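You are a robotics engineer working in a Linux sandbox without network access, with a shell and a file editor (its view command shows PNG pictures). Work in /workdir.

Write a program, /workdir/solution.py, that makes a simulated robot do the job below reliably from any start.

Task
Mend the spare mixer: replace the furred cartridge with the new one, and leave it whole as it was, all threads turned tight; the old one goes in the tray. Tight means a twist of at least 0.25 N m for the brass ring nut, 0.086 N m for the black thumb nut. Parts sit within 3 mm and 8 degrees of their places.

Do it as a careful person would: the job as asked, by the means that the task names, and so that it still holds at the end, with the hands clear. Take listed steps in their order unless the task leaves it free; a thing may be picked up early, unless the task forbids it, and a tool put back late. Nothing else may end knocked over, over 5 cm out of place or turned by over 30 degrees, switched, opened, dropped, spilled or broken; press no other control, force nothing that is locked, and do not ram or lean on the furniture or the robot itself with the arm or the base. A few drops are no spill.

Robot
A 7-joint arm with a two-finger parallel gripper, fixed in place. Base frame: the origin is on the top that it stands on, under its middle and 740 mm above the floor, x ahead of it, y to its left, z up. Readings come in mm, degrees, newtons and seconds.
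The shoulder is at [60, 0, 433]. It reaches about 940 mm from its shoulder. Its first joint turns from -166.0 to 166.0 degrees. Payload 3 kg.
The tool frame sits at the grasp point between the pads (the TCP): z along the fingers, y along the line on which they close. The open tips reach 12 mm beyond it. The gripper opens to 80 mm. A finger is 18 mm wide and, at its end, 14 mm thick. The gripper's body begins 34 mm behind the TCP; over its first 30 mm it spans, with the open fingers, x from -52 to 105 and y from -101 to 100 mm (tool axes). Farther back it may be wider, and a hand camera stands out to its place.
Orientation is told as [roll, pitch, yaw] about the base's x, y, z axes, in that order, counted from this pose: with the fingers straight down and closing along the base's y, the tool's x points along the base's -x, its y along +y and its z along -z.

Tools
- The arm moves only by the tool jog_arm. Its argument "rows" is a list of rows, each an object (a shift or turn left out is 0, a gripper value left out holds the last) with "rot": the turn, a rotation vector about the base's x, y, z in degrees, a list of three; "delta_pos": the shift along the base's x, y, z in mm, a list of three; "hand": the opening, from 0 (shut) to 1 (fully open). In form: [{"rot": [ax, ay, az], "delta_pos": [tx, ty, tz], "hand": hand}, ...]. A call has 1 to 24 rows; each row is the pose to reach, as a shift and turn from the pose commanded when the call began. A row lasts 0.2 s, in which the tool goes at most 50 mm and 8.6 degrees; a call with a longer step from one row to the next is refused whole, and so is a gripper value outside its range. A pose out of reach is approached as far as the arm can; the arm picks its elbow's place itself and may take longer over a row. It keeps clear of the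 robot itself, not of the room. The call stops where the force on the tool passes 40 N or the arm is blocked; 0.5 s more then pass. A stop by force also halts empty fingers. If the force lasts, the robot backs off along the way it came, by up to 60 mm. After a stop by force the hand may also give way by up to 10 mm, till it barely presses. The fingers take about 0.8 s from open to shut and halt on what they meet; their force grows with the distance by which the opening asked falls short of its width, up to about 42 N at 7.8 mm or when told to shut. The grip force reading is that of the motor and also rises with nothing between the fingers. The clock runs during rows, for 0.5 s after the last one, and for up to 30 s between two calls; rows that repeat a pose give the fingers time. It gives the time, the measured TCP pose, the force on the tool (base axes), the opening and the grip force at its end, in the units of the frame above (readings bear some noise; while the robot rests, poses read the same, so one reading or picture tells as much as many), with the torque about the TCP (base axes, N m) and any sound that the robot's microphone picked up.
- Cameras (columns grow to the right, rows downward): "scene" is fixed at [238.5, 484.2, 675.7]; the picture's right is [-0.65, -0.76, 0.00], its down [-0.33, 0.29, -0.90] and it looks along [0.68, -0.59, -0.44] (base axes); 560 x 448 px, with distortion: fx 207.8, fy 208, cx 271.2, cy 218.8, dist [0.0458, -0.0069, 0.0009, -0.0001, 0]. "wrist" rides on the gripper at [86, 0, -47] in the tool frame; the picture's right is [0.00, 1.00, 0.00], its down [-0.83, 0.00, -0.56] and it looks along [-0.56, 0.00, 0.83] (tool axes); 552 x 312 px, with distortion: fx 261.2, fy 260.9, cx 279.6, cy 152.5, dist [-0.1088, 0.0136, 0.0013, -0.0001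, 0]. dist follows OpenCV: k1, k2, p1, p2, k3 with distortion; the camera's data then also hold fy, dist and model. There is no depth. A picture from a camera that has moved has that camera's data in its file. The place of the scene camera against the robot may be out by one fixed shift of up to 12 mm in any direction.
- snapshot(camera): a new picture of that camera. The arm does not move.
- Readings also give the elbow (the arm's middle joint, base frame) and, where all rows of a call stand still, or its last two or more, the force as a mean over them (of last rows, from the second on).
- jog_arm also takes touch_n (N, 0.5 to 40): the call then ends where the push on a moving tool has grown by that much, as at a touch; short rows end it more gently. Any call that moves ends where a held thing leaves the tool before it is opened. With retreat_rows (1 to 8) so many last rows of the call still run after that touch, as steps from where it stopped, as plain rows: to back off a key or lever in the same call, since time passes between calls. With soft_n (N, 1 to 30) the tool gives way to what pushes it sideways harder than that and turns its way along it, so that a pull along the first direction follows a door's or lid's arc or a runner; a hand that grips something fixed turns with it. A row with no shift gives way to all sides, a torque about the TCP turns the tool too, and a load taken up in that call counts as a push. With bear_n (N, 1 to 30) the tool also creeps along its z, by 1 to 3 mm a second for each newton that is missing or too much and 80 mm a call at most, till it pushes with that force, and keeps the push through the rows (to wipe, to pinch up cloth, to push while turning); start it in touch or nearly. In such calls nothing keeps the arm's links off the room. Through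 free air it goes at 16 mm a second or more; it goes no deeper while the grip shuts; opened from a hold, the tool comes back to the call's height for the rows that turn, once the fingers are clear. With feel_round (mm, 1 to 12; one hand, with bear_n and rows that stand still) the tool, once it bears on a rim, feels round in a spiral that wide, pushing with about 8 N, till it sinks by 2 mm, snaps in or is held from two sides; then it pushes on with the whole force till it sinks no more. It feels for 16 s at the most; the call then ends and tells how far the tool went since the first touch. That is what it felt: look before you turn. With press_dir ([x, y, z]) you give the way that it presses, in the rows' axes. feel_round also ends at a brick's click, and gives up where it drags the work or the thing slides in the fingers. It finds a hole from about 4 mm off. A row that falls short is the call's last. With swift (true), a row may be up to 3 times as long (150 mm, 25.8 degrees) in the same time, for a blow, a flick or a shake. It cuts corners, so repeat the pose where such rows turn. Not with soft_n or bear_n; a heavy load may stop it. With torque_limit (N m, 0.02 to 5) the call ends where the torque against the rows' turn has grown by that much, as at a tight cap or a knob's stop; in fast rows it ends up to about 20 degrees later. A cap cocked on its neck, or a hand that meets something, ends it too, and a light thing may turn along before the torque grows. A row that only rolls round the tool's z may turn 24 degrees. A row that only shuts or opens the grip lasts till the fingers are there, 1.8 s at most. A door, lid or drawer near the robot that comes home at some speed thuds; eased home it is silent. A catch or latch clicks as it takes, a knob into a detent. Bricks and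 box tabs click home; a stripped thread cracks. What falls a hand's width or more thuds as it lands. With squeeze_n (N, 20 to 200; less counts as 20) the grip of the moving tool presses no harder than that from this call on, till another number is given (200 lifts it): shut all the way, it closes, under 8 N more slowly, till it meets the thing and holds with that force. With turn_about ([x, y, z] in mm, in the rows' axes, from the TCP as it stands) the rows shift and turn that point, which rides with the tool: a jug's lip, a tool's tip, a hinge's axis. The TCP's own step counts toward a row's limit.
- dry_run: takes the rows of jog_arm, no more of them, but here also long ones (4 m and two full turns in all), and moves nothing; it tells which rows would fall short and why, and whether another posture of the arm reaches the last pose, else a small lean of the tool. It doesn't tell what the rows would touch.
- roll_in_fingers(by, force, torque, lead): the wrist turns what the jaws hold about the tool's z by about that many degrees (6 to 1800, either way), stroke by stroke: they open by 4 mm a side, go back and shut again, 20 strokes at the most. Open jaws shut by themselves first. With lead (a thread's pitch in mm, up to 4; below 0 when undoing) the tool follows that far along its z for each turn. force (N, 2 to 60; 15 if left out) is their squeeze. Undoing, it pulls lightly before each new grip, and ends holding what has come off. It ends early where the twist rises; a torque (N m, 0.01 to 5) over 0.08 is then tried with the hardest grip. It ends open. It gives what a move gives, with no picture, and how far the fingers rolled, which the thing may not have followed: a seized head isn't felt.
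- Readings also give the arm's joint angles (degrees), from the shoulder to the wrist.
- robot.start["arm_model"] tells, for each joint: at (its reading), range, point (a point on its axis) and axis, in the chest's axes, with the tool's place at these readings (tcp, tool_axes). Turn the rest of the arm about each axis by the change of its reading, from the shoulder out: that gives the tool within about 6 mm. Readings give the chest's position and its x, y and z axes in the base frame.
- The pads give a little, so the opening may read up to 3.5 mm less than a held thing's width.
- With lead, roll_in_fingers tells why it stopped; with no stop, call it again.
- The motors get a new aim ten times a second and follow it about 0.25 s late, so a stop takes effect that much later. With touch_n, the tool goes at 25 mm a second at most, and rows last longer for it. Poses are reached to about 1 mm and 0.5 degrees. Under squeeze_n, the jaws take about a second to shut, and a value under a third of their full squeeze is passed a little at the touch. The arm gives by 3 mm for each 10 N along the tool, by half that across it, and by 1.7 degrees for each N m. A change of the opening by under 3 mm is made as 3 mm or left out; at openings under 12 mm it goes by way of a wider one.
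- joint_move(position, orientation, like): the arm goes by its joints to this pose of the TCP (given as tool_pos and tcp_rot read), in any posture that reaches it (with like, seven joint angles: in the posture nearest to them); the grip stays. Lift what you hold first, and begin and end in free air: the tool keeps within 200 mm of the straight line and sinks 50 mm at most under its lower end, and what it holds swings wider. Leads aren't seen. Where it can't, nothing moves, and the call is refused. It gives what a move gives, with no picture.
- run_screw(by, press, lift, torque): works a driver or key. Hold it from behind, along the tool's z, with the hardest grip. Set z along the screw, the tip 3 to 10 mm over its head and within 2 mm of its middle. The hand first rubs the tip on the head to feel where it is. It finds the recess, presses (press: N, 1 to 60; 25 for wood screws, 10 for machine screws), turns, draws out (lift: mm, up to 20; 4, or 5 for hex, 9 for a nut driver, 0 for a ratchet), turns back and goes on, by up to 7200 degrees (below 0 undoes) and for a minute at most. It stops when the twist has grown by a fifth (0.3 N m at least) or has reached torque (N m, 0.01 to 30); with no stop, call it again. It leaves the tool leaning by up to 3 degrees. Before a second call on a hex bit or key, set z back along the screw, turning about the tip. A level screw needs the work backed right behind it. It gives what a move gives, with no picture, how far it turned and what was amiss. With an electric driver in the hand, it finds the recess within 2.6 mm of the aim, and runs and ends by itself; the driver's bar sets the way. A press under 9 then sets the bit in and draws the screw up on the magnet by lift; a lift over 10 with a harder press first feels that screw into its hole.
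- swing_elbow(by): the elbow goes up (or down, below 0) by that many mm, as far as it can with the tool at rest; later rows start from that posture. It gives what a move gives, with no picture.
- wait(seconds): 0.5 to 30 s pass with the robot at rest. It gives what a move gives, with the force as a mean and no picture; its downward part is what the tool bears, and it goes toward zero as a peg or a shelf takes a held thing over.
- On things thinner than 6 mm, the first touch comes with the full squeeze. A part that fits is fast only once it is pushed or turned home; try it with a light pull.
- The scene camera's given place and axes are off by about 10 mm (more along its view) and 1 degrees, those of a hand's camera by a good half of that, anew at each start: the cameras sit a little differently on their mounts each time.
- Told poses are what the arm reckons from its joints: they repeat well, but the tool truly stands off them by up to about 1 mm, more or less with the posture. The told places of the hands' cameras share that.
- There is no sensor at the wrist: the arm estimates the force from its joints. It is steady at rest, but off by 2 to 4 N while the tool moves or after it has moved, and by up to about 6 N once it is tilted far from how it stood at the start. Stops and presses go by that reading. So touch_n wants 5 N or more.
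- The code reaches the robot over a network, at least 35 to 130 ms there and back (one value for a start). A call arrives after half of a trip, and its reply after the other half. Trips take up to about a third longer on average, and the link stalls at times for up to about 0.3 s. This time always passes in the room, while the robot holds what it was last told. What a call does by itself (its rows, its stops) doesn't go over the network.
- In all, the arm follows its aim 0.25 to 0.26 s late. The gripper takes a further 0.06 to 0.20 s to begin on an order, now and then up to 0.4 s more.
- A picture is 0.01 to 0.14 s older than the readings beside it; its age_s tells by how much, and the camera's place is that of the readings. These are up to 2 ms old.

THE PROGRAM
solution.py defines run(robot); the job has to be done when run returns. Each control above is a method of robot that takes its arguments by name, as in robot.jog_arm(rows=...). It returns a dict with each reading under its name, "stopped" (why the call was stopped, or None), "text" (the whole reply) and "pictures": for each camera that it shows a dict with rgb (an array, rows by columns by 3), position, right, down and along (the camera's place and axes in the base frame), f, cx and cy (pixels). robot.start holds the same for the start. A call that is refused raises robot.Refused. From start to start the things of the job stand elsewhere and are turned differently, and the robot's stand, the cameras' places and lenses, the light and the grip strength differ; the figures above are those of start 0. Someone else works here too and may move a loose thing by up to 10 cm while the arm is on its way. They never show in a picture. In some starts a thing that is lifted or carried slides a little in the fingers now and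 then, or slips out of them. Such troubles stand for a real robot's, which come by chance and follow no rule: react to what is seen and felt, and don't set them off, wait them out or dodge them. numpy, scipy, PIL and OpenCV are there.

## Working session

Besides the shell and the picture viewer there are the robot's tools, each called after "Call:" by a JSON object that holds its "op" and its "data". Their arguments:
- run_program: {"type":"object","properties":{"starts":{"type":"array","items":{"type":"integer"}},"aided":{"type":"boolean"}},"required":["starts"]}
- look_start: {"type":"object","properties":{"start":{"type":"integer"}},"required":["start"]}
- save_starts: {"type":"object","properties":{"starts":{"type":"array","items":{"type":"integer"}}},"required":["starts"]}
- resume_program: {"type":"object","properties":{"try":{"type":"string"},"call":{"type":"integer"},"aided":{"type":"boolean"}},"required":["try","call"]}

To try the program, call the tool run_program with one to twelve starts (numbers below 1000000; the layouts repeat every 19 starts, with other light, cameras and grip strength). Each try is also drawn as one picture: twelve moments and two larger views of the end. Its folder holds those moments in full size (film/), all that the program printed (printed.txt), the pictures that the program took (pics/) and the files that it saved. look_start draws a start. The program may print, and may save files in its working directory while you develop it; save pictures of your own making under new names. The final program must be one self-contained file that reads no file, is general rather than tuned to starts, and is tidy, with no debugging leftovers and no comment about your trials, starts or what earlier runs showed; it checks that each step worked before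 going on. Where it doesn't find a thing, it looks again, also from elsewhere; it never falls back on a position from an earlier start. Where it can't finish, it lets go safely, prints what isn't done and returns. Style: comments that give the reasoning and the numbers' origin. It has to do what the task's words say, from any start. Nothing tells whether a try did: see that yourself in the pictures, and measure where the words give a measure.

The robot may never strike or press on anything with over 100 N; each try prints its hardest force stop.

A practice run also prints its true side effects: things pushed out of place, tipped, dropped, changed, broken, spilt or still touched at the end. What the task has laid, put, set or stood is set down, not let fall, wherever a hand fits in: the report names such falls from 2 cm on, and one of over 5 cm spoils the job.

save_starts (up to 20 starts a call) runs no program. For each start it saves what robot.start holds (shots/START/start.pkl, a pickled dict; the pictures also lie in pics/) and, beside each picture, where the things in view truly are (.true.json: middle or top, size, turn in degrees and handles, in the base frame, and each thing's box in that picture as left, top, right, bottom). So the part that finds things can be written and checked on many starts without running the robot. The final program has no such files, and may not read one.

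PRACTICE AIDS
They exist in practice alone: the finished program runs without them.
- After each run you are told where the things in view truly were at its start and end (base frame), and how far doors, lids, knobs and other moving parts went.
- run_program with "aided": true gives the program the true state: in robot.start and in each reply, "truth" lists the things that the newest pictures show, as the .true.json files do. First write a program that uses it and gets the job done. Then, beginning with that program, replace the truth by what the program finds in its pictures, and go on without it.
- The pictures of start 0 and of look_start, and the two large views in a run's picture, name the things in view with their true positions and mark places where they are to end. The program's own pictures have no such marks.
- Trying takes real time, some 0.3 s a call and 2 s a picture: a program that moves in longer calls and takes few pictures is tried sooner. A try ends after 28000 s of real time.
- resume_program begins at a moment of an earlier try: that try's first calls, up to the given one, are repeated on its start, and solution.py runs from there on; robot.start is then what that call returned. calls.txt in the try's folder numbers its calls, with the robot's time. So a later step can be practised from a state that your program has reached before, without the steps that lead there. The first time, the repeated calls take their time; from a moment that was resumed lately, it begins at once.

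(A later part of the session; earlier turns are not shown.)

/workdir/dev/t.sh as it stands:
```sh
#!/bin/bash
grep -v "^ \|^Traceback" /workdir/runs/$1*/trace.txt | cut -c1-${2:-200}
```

```bash
cd /workdir; dev/t.sh 014_start30 260 | grep -v "felt\|sight\|examine" | tail -n +3; echo; dev/t.sh 014_start20 | grep -v "felt\|sight\|pull" | (head -16; echo ...; tail -9);  grep -v "^ " runs/014_start3/trace.txt | tail -12
```

```text
31 50s hold thumb nut 0.84 was [-0.65 -0.02 7.40] d [0.41 -0.05 -1.50] [-0.04 -1.86 -0.00]
43 72s pull 0.23 0.10 -11.10
50 83s pull 0.33 0.10 -10.50
57 93s pull -0.07 3.60 -0.80
61 97s hold thumb nut 0.71 was [-0.16 0.01 5.43] d [-0.84 0.13 -0.68] [0.07 -1.44 0.00]
61 97s put thumb nut [317.7 155.8 21.9 0.00 -0.00 75.1] 7.56
64 103s hold thumb nut 0.87 was [-0.16 0.01 5.43] d [0.37 0.11 -1.52] [-0.12 -2.13 -0.00]
69 109s down thumb nut [0.50 0.42 0.22 0.12 0.07 0.00] 3.60 [318.2 156.4 10.3]
80 125s grip lever 39.20 [0.43 0.24 0.20 -0.07 0.07 0.10]
81 125s hold lever 0.87 was [0.47 0.11 3.40] d [-0.11 0.17 -1.63] [-0.85 0.16 0.00]
84 128s hold lever 0.90 was [0.47 0.11 3.40] d [-0.17 -0.02 -1.54] [-0.24 0.98 0.00]
84 128s put lever [350.1 82.0 14.2 -0.00 -0.00 45.1] 20.85
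87 132s hold lever 0.92 was [0.47 0.11 3.40] d [0.07 0.17 -1.92] [-1.00 0.17 0.00]
92 137s down lever [0.31 -0.10 0.46 0.07 0.07 -0.40] -1.70 [350.0 81.7 0.50]
103 152s grip collar 52.10 [0.02 0.06 0.10 0.00 -0.00 0.20]
104 152s hold collar 0.92 was [0.06 -0.02 14.9] d [0.58 0.04 -1.06] [-0.02 0.10 0.00]
105 154s !! jog_arm ft_torque: [0.05, 0.18, -0.21] | heard: pop
107 156s hold collar 0.97 was [0.06 -0.02 14.9] d [0.05 0.11 -0.90] [-0.12 -0.20 -0.00]
107 156s put collar [445.0 177.4 29.3 0.00 -0.00 45.1] 21.22
110 159s hold collar 0.97 was [0.06 -0.02 14.9] d [-0.01 0.14 -0.87] [-0.14 -0.36 -0.00]
113 163s down collar [0.10 -0.22 0.30 -0.07 -0.07 -0.30] -1.30 [445.1 177.1 0.30]
124 178s grip ring nut 46.50 [0.23 0.15 -0.40 0.06 0.31 -0.08]
125 178s hold ring nut 0.73 was [-0.00 -0.13 16.2] d [-0.11 0.30 -0.96] [-0.08 -1.22 -0.00]
137 201s pull -0.40 0.00 -11.80
144 213s pull -0.30 0.10 -11.00
151 223s pull -0.40 2.80 -2.30
155 229s hold ring nut 0.88 was [0.68 0.10 12.6] d [-0.13 0.09 -1.04] [-0.08 -1.31 -0.00]
155 229s put ring nut [498.2 231.1 20.7 0.00 0.00 75.1] 31.44
159 237s hold ring nut 0.90 was [0.68 0.10 12.6] d [0.27 0.06 -1.25] [-0.21 -1.08 -0.00]
161 240s down ring nut [0.11 -0.01 -0.20 0.10 -0.03 -0.10] 1.20 [498.0 230.5 -0.10]
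177 262s grip furred cartridge 8.70 [-0.12 0.68 0.20 0.00 -0.00 0.10]
178 262s hold furred cartridge 0.70 was [0.61 0.33 44.3] d [0.07 -0.09 0.34] [-0.02 0.41 -0.10]
181 266s hold furred cartridge 0.76 was [0.61 0.33 44.3] d [0.12 -0.02 -0.51] [-0.44 -0.93 0.08]
181 266s put furred cartridge [521.5 463.9 75.0 0.00 -0.00 45.1] 0.00
184 271s hold furred cartridge 0.69 was [0.61 0.33 44.3] d [-0.35 -0.09 0.27] [-0.23 -1.06 -0.21]
189 277s down furred cartridge [0.24 0.37 1.28 0.00 0.00 -0.10] 2.50 [521.0 464.1 14.1]
195 285s pick new cartridge [509.4 316.6 71.3 -0.00 -0.00 150.0] 0.81 0.87 [-0.12 -0.00 -0.00] 1.87
201 293s grip new cartridge 8.70 [-0.54 -0.23 0.22 -0.40 0.10 0.04]
205 297s hold new cartridge 0.90 was [0.20 0.10 44.4] d [0.22 -0.30 -1.64] [-0.34 -1.14 0.01]
205 297s held [0.02 -0.26 61.6]
207 301s lower new cartridge (0 0) 109.73 (1.00 -0.80 0.00) None [0.02 0.24 -0.00 -0.28 0.28 -0.20]
208 303s press 14.73 165.70 (-1.30 -0.40 8.80) None None
209 304s press 9.13 161.30 (-3.00 -1.70 11.80) None None
210 305s press 4.73 157.20 (-1.80 -2.10 10.70) None None
211 306s press 0.63 156.60 (-6.10 -3.20 20.70) None None
216 311s seated new cartridge 0.72 [0.47 0.52 0.29] 0.51 1.53
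219 315s pick ring nut [498.0 230.4 20.9 -0.00 0.00 45.1] 0.84 0.81 [-0.11 0.44 0.00] -0.09
225 323s grip ring nut 46.80 [-0.12 -0.26 -0.50 0.07 0.21 -0.00]
229 331s hold ring nut 0.87 was [-0.34 -0.01 12.5] d [0.28 0.14 -0.79] [0.10 -1.12 0.00]
229 331s held [-0.23 0.06 20.7]
232 339s lower ring nut (0 0) 121.39 (-2.10 0.40 -1.50) stopped in row 5: the force on the tool changed by as much as was asked; the commanded pose now lies on the row's line, as far along as the tool got [0.21 -0.25 0.00 0.25 -0.43 -0.28]
234 343s pull -0.20 0.00 -9.90
260 399s !! roll_in_fingers ft_torque: [0.1, 0.08, -0.04] | fingers rolled: 17.0 | strokes: 2 | stopped: the twist at the wrist rose to the torque asked for
260 399s roll ft_torque: [0.1, 0.08, -0.04] | fingers rolled: 17.0 | strokes: 2 | stopped: the twist at the wrist rose to the torque asked for
264 402s seated ring nut 0.91 [0.03 -0.07 0.08] 0.44 -0.00
268 408s pick collar [445.1 177.1 29.5 -0.00 0.00 45.1] 0.92 0.56 [-0.04 0.58 0.02] 0.08
271 413s grip collar 52.10 [-0.42 0.29 0.08 -0.21 0.07 -0.08]
275 418s hold collar 0.96 was [-0.15 -0.00 14.9] d [0.38 0.09 -0.91] [-0.12 -0.18 -0.00]
275 418s held [0.16 0.05 29.4]
278 426s lower collar (0 0) 115.23 (-0.30 -2.10 -1.90) None [0.10 0.30 -0.00 -0.21 0.07 0.00]
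279 428s !! jog_arm ft_torque: [0.03, 0.2, 0.13] | heard: snap
279 428s press 1.93 142.40 (-2.30 -2.60 10.90) None snap
280 429s press -0.27 142.30 (-3.10 -4.00 17.70) None None
285 434s seated collar 0.92 [0.14 -0.38 0.53] 0.38 -0.00
288 437s pick lever [350.0 81.6 14.5 -0.00 0.00 44.6] 0.83 0.72 [-0.01 0.34 0.00] 0.84
294 445s grip lever 39.20 [-0.17 -0.09 -0.10 0.07 -0.21 -0.24]
299 451s hold lever 0.88 was [-0.18 -0.04 3.10] d [-0.03 0.18 -1.18] [-0.34 -1.39 -0.00]
299 451s held [-0.42 0.18 13.7]
301 456s lower lever (0 0) 146.48 (-0.20 -1.00 -1.70) stopped in row 17: the force on the tool changed by as much as was asked; the commanded pose now lies on the row's line, as far along as the tool got [0.10 0.52 -0.00 -0.07 -0.07 -0.22]
305 461s seated lever 0.91 [0.02 0.62 0.72] 1.77 -1.03
308 463s pick thumb nut [318.2 156.3 23.9 -0.00 0.00 75.1] 0.93 0.73 [-0.19 0.15 -0.00] -0.00
314 472s grip thumb nut 16.50 [0.05 -0.17 -0.37 -0.12 -0.07 0.01]
318 479s hold thumb nut 0.78 was [-0.21 -0.03 6.83] d [-0.51 0.17 -1.19] [0.06 -1.76 0.00]
318 479s held [-0.95 0.10 13.0]
323 484s lower thumb nut (0 0) 173.67 (-0.40 -0.90 -1.60) stopped in row 4: the force on the tool changed by as much as was asked; the commanded pose now lies on the row's line, as far along as the tool got [0.89 0.43 -0.00 -0.19 0.12 0.12]
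328 490s lower thumb nut (0 0) 169.47 (0.50 -0.90 -0.60) stopped in row 5: the force on the tool changed by as much as was asked; the commanded pose now lies on the row's line, as far along as the tool got [-0.11 0.13 -0.01 -0.24 0.21 0.12]
330 494s pull 0.17 0.00 -7.50
356 548s !! roll_in_fingers ft_torque: [0.14, 0.23, 0.03] | fingers rolled: 8.0 | strokes: 2 | stopped: the twist at the wrist rose to the torque asked for
356 548s roll ft_torque: [0.14, 0.23, 0.03] | fingers rolled: 8.0 | strokes: 2 | stopped: the twist at the wrist rose to the torque asked for
360 551s seated thumb nut 0.94 [0.05 -0.04 -0.08] 0.06 -0.00
360 551s END cpu 15.73

19 25s survey [290.0 419.9 0.00] 90.05 0.71 [90.6 -2.91 -54.1]
22 31s examine new cartridge 1 0.57 ([400.9 543.0 14.4] 89.85 -172.69)
24 36s examine new cartridge 2 0.53 ([401.2 544.4 15.8] 87.32 -172.55)
27 42s pick new cartridge [462.6 552.3 18.7 -1.91 14.9 187.3] 0.58 0.78 [-1.90 0.07 0.00] 0.25
32 48s grip new cartridge 8.70 [-0.71 0.27 -0.27 0.21 -0.07 0.09]
33 50s put new cartridge [349.5 334.9 71.4 -0.06 72.0 0.05] 17.01
38 59s hold new cartridge 0.53 was [-41.5 0.01 12.9] d [1.19 -0.01 -1.93] [0.01 -2.20 -0.11]
40 62s down new cartridge [-0.17 -0.11 0.06 -0.24 0.30 -0.06] 5.40 [349.7 334.5 10.2]
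46 69s examine new cartridge 1 0.79 ([354.2 335.4 7.63] 0.69 -90.00)
48 75s examine new cartridge 2 0.68 ([353.1 335.3 9.2] 0.28 -89.99)
56 87s grip thumb nut 16.70 [-0.15 0.03 0.10 -0.10 0.02 0.41]
57 87s hold thumb nut 0.54 was [-0.15 0.01 7.30] d [-2.05 -0.08 -0.42] [-0.03 4.01 -0.00]
87 135s hold thumb nut 0.96 was [-0.22 -0.05 5.83] d [-0.33 0.04 -0.58] [0.22 -2.34 0.00]
87 135s put thumb nut [365.0 244.7 22.3 0.00 -0.00 90.0] 12.59
91 143s hold thumb nut 0.92 was [-0.22 -0.05 5.83] d [-0.67 0.02 -0.32] [-0.12 -1.83 -0.00]
96 149s down thumb nut [0.95 0.38 0.33 -0.40 0.10 0.05] -0.40 [366.1 245.2 10.4]
...
05 2.12 0.00] 0.00
<run_path>.Setback: the ring nut is no longer where it was

244 358s END cpu 20.45
285 467s held [-0.29 -0.22 29.0]
291 479s lower collar (0 0) 115.00 (1.80 0.00 1.20) None [0.00 -0.03 0.00 -0.10 -0.00 0.12]
292 480s !! jog_arm ft_torque: [0.24, 0.43, -0.15] | heard: snap
292 480s press 1.70 142.60 (0.10 -4.50 12.00) None snap
293 481s press 0.30 142.50 (-0.80 -6.00 16.50) None None
298 486s seated collar 0.86 [0.18 0.07 0.56] 0.30 -0.00
301 490s pick lever [321.0 209.5 24.4 -0.00 0.00 89.7] 0.85 0.68 [-2.67 -1.91 -0.00] 1.11
306 497s grip lever 0.00 [-0.42 0.16 -0.40 -0.10 -0.00 0.31]
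Traceback (most recent call last):
<run_path>.Setback: the fingers missed the lever

308 499s END cpu 14.42
```

```bash
cd /workdir && wc -l src/*.py dev/*
```

```text
   172 src/a_head.py
    75 src/b_models.py
   183 src/c_fit.py
   168 src/d_find.py
   164 src/e_arm.py
    78 src/f_bench.py
   507 src/g_job.py
    63 dev/base.py
     8 dev/build.py
     4 dev/cal.pkl
    24 dev/e1.py
    25 dev/e2.py
    43 dev/e3.py
    27 dev/e4.py
    27 dev/e5.py
    28 dev/e6.py
    16 dev/e7.py
    12 dev/e8.py
    16 dev/e9.py
     9 dev/ed.py
    11 dev/g1.py
    17 dev/g10.py
    18 dev/g2.py
    12 dev/g3.py
     8 dev/g4.py
    37 dev/g5.py
    12 dev/g6.py
     7 dev/g7.py
    18 dev/g8.py
    12 dev/g9.py
    62 dev/geo.py
    17 dev/lay.py
     0 dev/m3.pkl
    18 dev/mont.py
     4 dev/s.py
     2 dev/t.sh
    18 dev/top.py
    42 dev/wrap.py
  1964 total
```

```bash
cd /workdir && cat src/a_head.py src/b_models.py src/c_fit.py
```

```text
"""Replace the cartridge of a single-lever mixer.

The mixer is taken apart from the top (thumb nut, lever, collar, ring nut), the
furred cartridge goes into the tray, and it is built up again round the new one
as its leaflet says: red lug in notch, collar clicks on, lever over spout.

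Things are found by fitting the edges of simple solid models to the pictures of
the hand camera. Lengths are in mm, angles in degrees, forces in N.
"""
import contextlib
import copy
import itertools

import cv2
import numpy as np
from scipy import ndimage
from scipy.spatial.transform import Rotation

X, Y, Z = np.eye(3)
SHOULDER = np.array([60.0, 0, 433])


class Trouble(Exception):
    """The job can't be finished."""


class Setback(Exception):
    """A step went wrong, but may be tried again."""


# ------------------------------------------------------------------ geometry

def turn(vector):
    """Rotation matrix of a rotation vector."""
    return Rotation.from_rotvec(vector, degrees=True).as_matrix()


def turn_vector(matrix):
    return Rotation.from_matrix(matrix).as_rotvec(degrees=True)


def wrap(angle):
    return (angle + 180) % 360 - 180


def heading(vector):
    return float(np.degrees(np.arctan2(vector[1], vector[0])))


def towards(angle):
    return np.array([np.cos(np.radians(angle)), np.sin(np.radians(angle)), 0.0])


def at_height(point, z):
    return np.array([point[0], point[1], z], float)


def apart(a, b):
    """Distance between two points as seen from above."""
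    return float(np.hypot(a[0] - b[0], a[1] - b[1]))


class Pose:
    """A frame: origin p, axes in the columns of R."""

    def __init__(self, p=(0, 0, 0), R=None):
        self.p = np.array(p, float)
        self.R = np.eye(3) if R is None else np.array(R, float)

    def __matmul__(self, other):
        return Pose(self.p + self.R @ other.p, self.R @ other.R)

    def inverse(self):
        return Pose(-self.R.T @ self.p, self.R.T)

    def out(self, points):
        """Points of this frame, told in the outer one."""
        return np.asarray(points) @ self.R.T + self.p

    def into(self, points):
        return (np.asarray(points) - self.p) @ self.R

    @property
    def yaw(self):
        return heading(self.R[:, 0])

    @property
    def tilt(self):
        return float(np.degrees(np.arccos(np.clip(self.R[2, 2], -1, 1))))


def upright(point, yaw=0.0):
    return Pose(point, turn(Z * yaw))


class Round:
    """A turned solid about z, given by its (height, radius) corners from foot to top.

    bore and hollow are the radii of the holes in its top face and its foot face.
    """

    def __init__(self, *corners, bore=0.0, hollow=0.0, pose=None):
        self.z, self.r = np.array(corners, float).T
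        self.rims = [(z, r) for z, r in (*corners, (self.z[-1], bore), (self.z[0], hollow)) if r]
        self.pose = pose or Pose()

    def holds(self, points):
        q = self.pose.into(points)
        radius = np.interp(q[..., 2], self.z, self.r, left=0, right=0)
        return np.hypot(q[..., 0], q[..., 1]) < radius - 0.15

    def edges(self, eye, pitch):
        """Points on its rims and on its outline as seen from eye, and their directions."""
        eye = self.pose.into(eye)
        points, ways = [], []
        for z, r in self.rims:
            a = np.linspace(0, 2 * np.pi, max(6, int(2 * np.pi * r / pitch)), endpoint=False)
            points.append(np.c_[r * np.cos(a), r * np.sin(a), np.full(len(a), z)])
            ways.append(np.c_[-np.sin(a), np.cos(a), np.zeros(len(a))])
        for z0, z1, r0, r1 in zip(self.z, self.z[1:], self.r, self.r[1:]):
            if z1 - z0 < 2:
                continue
            # The line of sight grazes a cone where it touches the cone's circle at eye level.
            graze = (r0 + (r1 - r0) * (eye[2] - z0) / (z1 - z0)) / max(np.hypot(*eye[:2]), 1e-6)
            if abs(graze) < 1:
                for side in (-1, 1):
                    way = towards(heading(eye) + side * np.degrees(np.arccos(graze)))
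                    line, along = points_along(r0 * way + z0 * Z, r1 * way + z1 * Z, pitch)
                    points.append(line)
                    ways.append(along)
        return self.pose.out(np.vstack(points)), np.vstack(ways) @ self.pose.R.T


class Block:
    """A box between two corners; blunt is how much of each level edge's end is rounded off."""

    def __init__(self, low, high, blunt=0.0, pose=None):
        self.low, self.high = np.array(low, float), np.array(high, float)
        self.blunt = blunt
        self.pose = pose or Pose()

    def holds(self, points):
        q = self.pose.into(points)
        return np.all((q > self.low + 0.15) & (q < self.high - 0.15), axis=-1)

    def distance(self, points):
        """How far the nearest of these points is from it."""
        q = self.pose.into(points)
        outside = np.maximum(np.maximum(self.low - q, q - self.high), 0)
        return np.sqrt(np.einsum("ij,ij->i", outside, outside).min(initial=1e6))

    @property
    def corners(self):
        return self.pose.out(np.where(list(np.ndindex(2, 2, 2)), self.high, self.low))

    def edges(self, eye, pitch):
        lines = []
        for axis in range(2 if self.blunt else 3):
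            for corner in np.ndindex(2, 2, 2):
                if not corner[axis]:
                    a = np.where(corner, self.high, self.low)
                    b = a.copy()
                    a[axis], b[axis] = self.low[axis] + self.blunt, self.high[axis] - self.blunt
                    lines.append(points_along(a, b, pitch))
        points, ways = (np.vstack(part) for part in zip(*lines))
        return self.pose.out(points), ways @ self.pose.R.T


def points_along(a, b, pitch):
    length = np.linalg.norm(b - a)
    n = max(1, int(length / pitch))
    return a + np.outer((np.arange(n) + 0.5) / n, b - a), np.tile((b - a) / length, (n, 1))


# ---------------------------------------------------------------- the things
# Sizes are measured from pictures. The mixer's frame has its origin on the table under
# the axis of the body and x along the spout; a part's frame has it in the part's foot.

def lifted(solids, z):
    """The same solids, z higher."""
    solids = [copy.copy(solid) for solid in solids]
    for solid in solids:
        solid.pose = Pose(Z * z) @ solid.pose
    return solids


BOARD_TOP = 10.0
BOARD = Block((-260, -100, 0), (320, 100, BOARD_TOP), blunt=8)
BODY = [Block((-53.4, -59.1, BOARD_TOP), (104.9, 59.1, 34.6), blunt=3),
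        Round((34.6, 29.2), (36, 27.2), (113.3, 27.3)),
        Round((20, 11.2), (117.4, 11.2), pose=Pose(Z * 67.2, turn(Y * 78.5)))]
NECK = Round((113.3, 20.8), (124.8, 20.8), bore=18.4)
TRAY_FLOOR = 4.0


class Part:
    """A loose thing.

    colour names its paint (see View.paint) and seat the height of its foot in the mixer.
    The fingers take it with the TCP grip above its foot and then read width. ways are
    the hand's yaws against the part in which they can; a round part has none. shape
    is what to look for while its turn about its own axis is unknown.
    """

    def __init__(self, name, colour, solids, seat=0.0, grip=0.0, width=0.0, ways=(), shape=None):
        self.name, self.colour, self.solids = name, colour, solids
        self.seat, self.grip, self.width, self.ways = seat, grip, width, ways
        self.shape = shape or solids
        self.points = np.vstack([solid.edges(1e3 * X, 5)[0] for solid in solids])
        bulk = solids[0].edges(1e3 * X, 5)[0]
        self.middle = Z * bulk[:, 2].max() / 2
        self.radius = bulk[:, 0].max()

    def resting(self, attitude, spot):
        """Its pose in this attitude with its middle over spot and its lowest point at spot's height."""
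        return Pose(at_height(spot - attitude @ self.middle, spot[2] - np.min(self.points @ attitude[2])),
                    attitude)


CARTRIDGE = [Round((0, 17.3), (35.7, 17.3)), Round((35.7, 12.7), (47.8, 12.7)), Round((67.4, 2.4), (80, 2.4))]
STEM = Block((-4.6, -4, 47.8), (4.6, 4, 67.4))
LUG = Block((16.8, -2.7, 21), (20.6, 2.7, 31.5))

STUD_TIP = 175.0
LOWEST = STUD_TIP - 34 + 0.2        # of the TCP over the stud, since the palm is 34 mm behind it

THUMB_NUT = Part("thumb nut", "black", [Round((0, 9.1), (12.8, 9.1))], seat=167.4, grip=13.6, width=17)
LEVER = Part("lever", "chrome",
             [Round((0, 19.9), (17.3, 19.9), (21.6, 16.2), bore=2.7),
              Block((18, -8.1, -4), (87.5, 8.1, 0), pose=Pose(Z * 13.3, turn(Y * -10.2)))],
             seat=146, grip=14, width=39.4, ways=(0, 180))
COLLAR = Part("collar", "chrome", [Round((0, 27.3), (22.7, 27.3), (28.7, 21.7), bore=13.5)],
              seat=113.3, grip=29.2, width=52.1)
RING_NUT = Part("ring nut", "brass", [Round((0, 23.9), (16, 23.9), bore=13.1)],
                seat=116.6, grip=21, width=45.7)
OLD, NEW = (Part(name, colour, CARTRIDGE + [STEM, LUG], seat=95, grip=62, width=8.5,
                 ways=(90, -90, 0, 180), shape=CARTRIDGE + [Round((47.8, 5), (67.4, 5))])
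            for name, colour in (("furred cartridge", "fur"), ("new cartridge", "deep blue")))
TRAY = Part("tray", "red", [Block((-39, -65, 0), (39, 65, 28.3), blunt=10)], ways=(0, 180))
WHOLE = BODY + [solid for part in (COLLAR, LEVER, THUMB_NUT) for solid in lifted(part.solids, part.seat)]


def finger_solids(opening):
    half = opening / 2
    boxes = [((-10, -0.5, -10), (10, 15, 13)), ((-12, 8, -22), (12, 24, -10)), ((-12, 14, -40), (12, 32, -22))]
    return [Block(*np.sort([(x, side * (half + y), z) for x, y, z in box], axis=0))
            for box in boxes for side in (-1, 1)]


# -------------------------------------------------------------------- seeing

class View:
    """One picture. For the hand camera, mount is its pose in the tool frame.

    grey is the colour that a grey thing as light as the board has in it; till the board
    has been seen, that of warm room light is taken.
    """

    def __init__(self, picture, tool=None, mount=None, opening=0.0, grey=None):
        self.grey = np.array([86.0, 78, 70]) if grey is None else grey
        self.rgb = picture["rgb"].astype(np.float32)
        self.soft = cv2.GaussianBlur(self.rgb, (0, 0), 0.7)
        self.size = np.array(self.rgb.shape[1::-1])
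        self.focal = np.array([picture["f"], picture.get("fy", picture["f"])])
        self.middle = np.array([picture["cx"], picture["cy"]])
        self.dist = np.array(picture.get("dist", np.zeros(5)), float)
        told = Pose(picture["position"], Rotation.from_matrix(
            np.c_[picture["right"], picture["down"], picture["along"]]).as_matrix())
        self.tool = tool or Pose()
        self.mount = mount or self.tool.inverse() @ told
        self.fingers = finger_solids(opening) if tool else []

    @property
    def camera(self):
        return self.tool @ self.mount

    def project(self, points, camera=None):
        q = (camera or self.camera).into(points)
        depth = np.maximum(q[..., 2], 1.0)
        x, y = np.clip(q[..., 0] / depth, -3, 3), np.clip(q[..., 1] / depth, -3, 3)
        k1, k2, p1, p2, k3 = self.dist
        rr = np.minimum(x * x + y * y, 4.0)      # the lens polynomial folds back far outside
        gain = 1 + rr * (k1 + rr * (k2 + rr * k3))
        u = x * gain + 2 * p1 * x * y + p2 * (rr + 2 * x * x)
        v = y * gain + p1 * (rr + 2 * y * y) + 2 * p2 * x * y
        return np.stack([u, v], -1) * self.focal + self.middle

    def on_level(self, pixels, z):
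        """Where the rays through these pixels meet the level z."""
        lens = np.array([[self.focal[0], 0, self.middle[0]],
                         [0, self.focal[1], self.middle[1]], [0, 0, 1]])
        flat = cv2.undistortPointsIter(np.array(pixels, float).reshape(-1, 1, 2), lens, self.dist,
                                       None, None, (cv2.TERM_CRITERIA_COUNT, 30, 0))[:, 0]
        camera = self.camera
        rays = np.c_[flat, np.ones(len(flat))] @ camera.R.T
        return camera.p + rays * ((z - camera.p[2]) / np.minimum(rays[:, 2:], -1e-3))

    def frames(self, pixels, border=3):
        return np.all((pixels >= border) & (pixels <= self.size - 1 - border), axis=-1)

    def sample(self, pixels, image=None):
        image = self.soft if image is None else image
        where = [pixels[..., 1], pixels[..., 0]]
        return np.stack([ndimage.map_coordinates(layer, where, order=1, mode="nearest")
                         for layer in np.atleast_3d(image).transpose(2, 0, 1)], -1)

    def paint(self, name):
        """How much each pixel has this colour, 0 to 1. Logs of colour ratios don't change with shade."""
        tone = np.log((self.soft + 4) / self.grey)
        light = tone[..., 1]
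        red, blue = tone[..., 0] - light, tone[..., 2] - light
        # The ramps lie between the measured (red, blue) of look-alikes: board (-0.25, 0.27),
        # new cartridge (-0.5, 0.5, less in glare), wood (0.2, -0.2), brass (0.2, -1), tray
        # and lug (0.9, 0), fur (0.07, -0.18), and chrome and black (0, 0).
        plain = (np.abs(blue - red), 0.28, 0.14)
        ramps = {
            "blue": [(blue - red, 0.2, 0.32)],
            "deep blue": [(blue - red, 0.57, 0.75)],
            "wood": [(red - blue, 0.15, 0.25), (np.abs(red + blue), 0.4, 0.25)],
            "brass": [(red + blue, -0.25, -0.5)],
            "red": [(red + blue, 0.15, 0.45), (red, 0.15, 0.35)],
            "fur": [(red + blue, -0.03, -0.09), (red - blue, 0.5, 0.35), (red - blue, 0.05, 0.15)],
            "chrome": [plain, (light, -0.2, 0.1)],
            "black": [plain, (light, -0.05, -0.3)],
        }[name]
        paint = np.prod([np.clip((value - none) / (full - none), 0, 1) for value, none, full in ramps],
                        axis=0, dtype=np.float32)
        return np.maximum(paint, self.paint("blue") / 5) if name == "deep blue" else paint

    def sees(self, points, things=()):
        """Which points are in the picture and not behind a finger or one of the (solids, pose)."""
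        seen = self.frames(self.project(points))
        eye = self.camera.p
        for finger in self.fingers:
            a, b = self.tool.into(points), self.tool.into(eye)
            t = np.sort([(side - a) / (b - a + 1e-9) for side in (finger.low, finger.high)], axis=0)
            seen &= np.maximum(t[0].max(-1), 0) > np.minimum(t[1].min(-1), 1)
        if things and seen.any():
            rays = eye - points[seen]
            rays /= np.linalg.norm(rays, axis=1, keepdims=True)
            walk = points[seen, None] + rays[:, None] * np.geomspace(1, 220, 40)[:, None]
            clear = np.ones(len(rays), bool)
            for solids, pose in things:
                local = pose.into(walk)
                for solid in solids:
                    clear &= ~solid.holds(local).any(1)
            seen[seen] = clear
        return seen

    def shows(self, points, paint):
        """Which points are in sight and have this paint."""
        return self.sees(points) & (self.sample(self.project(points), paint)[..., 0] > 0.5)

    def outline(self, solids, pose, others=(), pixels_apart=3.0):
        """A thing's visible edges: points in its own frame, their pixels, and normals there."""
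        eye = pose.into(self.camera.p)
        points, ways = [], []
        for solid in solids:
            far = np.linalg.norm(solid.edges(eye, 1e3)[0].mean(0) - eye)
            found = solid.edges(eye, pixels_apart * far / self.focal[0])
            points.append(found[0])
            ways.append(found[1])
        points, ways = np.vstack(points), np.vstack(ways)
        seen = self.sees(pose.out(points), [(solids, pose), *others])
        points, ways = points[seen], ways[seen]
        pixels = self.project(pose.out(points))
        along = self.project(pose.out(points + 0.1 * ways)) - pixels
        along /= np.linalg.norm(along, axis=1, keepdims=True) + 1e-12
        return points, pixels, along[:, ::-1] * (1, -1)

    def nearest_edges(self, pixels, normals, reach):
        """How far along each normal the best colour step lies, and a weight of 0 to 1 for it."""
        steps = np.arange(-reach - 1, reach + 1.25, 0.5)
        line = pixels[:, None] + normals[:, None] * steps[:, None]
        side = normals[:, None, ::-1] * (1, -1)
        colours = (self.sample(line - side) + self.sample(line) + self.sample(line + side)) / 3
        slope = np.linalg.norm(colours[:, 3:] - colours[:, :-3], axis=-1) / 1.5
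        steps = (steps[3:] + steps[:-3]) / 2
        inner = slope[:, 1:-1]
        peaks = (inner >= slope[:, :-2]) & (inner >= slope[:, 2:])
        # A near edge counts for more than a strong one: reflections on chrome are strong too.
        merit = peaks * inner / (inner + 8) * np.exp(-(steps[1:-1] / reach) ** 2)
        rows, best = np.arange(len(pixels)), merit.argmax(1) + 1
        a, b, c = slope[rows, best - 1], slope[rows, best], slope[rows, best + 1]
        offsets = steps[best] + 0.25 * np.clip((a - c) / np.minimum(a - 2 * b + c, -1e-6), -1, 1)
        # Grain alone gives slopes of up to about 2 grey levels a pixel.
        return offsets, np.clip((b - 2) / 5, 0, 1) * (merit.max(1) > 0)


def fit_edges(views, solids, place, spread, reaches, others=(), mount=None):
    """Fit a model's edges to the pictures.

    place(x) gives the model's pose for the unknowns x, which start at 0 and are
    expected within spread; mount(x), if given, the camera's. reaches are the search
    widths in pixels, round by round. Gives x and the share of the model's visible
    edges that then lie on an edge of the pictures.
    """
    spread = np.array(spread, float)
    x = np.zeros(len(spread))

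    def misses(x, matches):
        pose = place(x)
        return np.concatenate([
            np.sum((view.project(pose.out(points), mount and view.tool @ mount(x)) - found) * normals, 1)
            for view, points, found, normals in matches])

    for reach in reaches:
        matches, weights = [], []
        for view in views:
            if mount:
                view.mount = mount(x)
            points, pixels, normals = view.outline(solids, place(x), others)
            offsets, weight = view.nearest_edges(pixels, normals, reach)
            matches.append((view, points, pixels + normals * offsets[:, None], normals))
            weights.append(weight)
        weights = np.concatenate(weights)
        if len(weights) < 12:
            return x, 0.0
        miss = misses(x, matches)
        slopes = np.stack([(misses(x + step, matches) - miss) / 0.01
                           for step in 0.01 * np.eye(len(x))], 1)
        change = np.zeros(len(x))
        for scale in np.geomspace(reach, max(0.4, reach / 5), 6):
            trust = weights / (1 + ((miss + slopes @ change) / scale) ** 2) ** 2
            change = -np.linalg.solve(slopes.T @ (slopes * trust[:, None]) + np.diag(spread ** -2),
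                                      slopes.T @ (trust * miss) + x / spread ** 2)
        x = x + change
    # Real edges are rounded, which puts them up to 0.6 mm off the model's.
    slack = max(0.8, 0.6 * views[-1].focal[0] / np.linalg.norm(views[-1].camera.p - place(x).p))
    return x, float(np.mean(np.minimum(1, 2 * weights) * (np.abs(miss + slopes @ change) < slack)))
```

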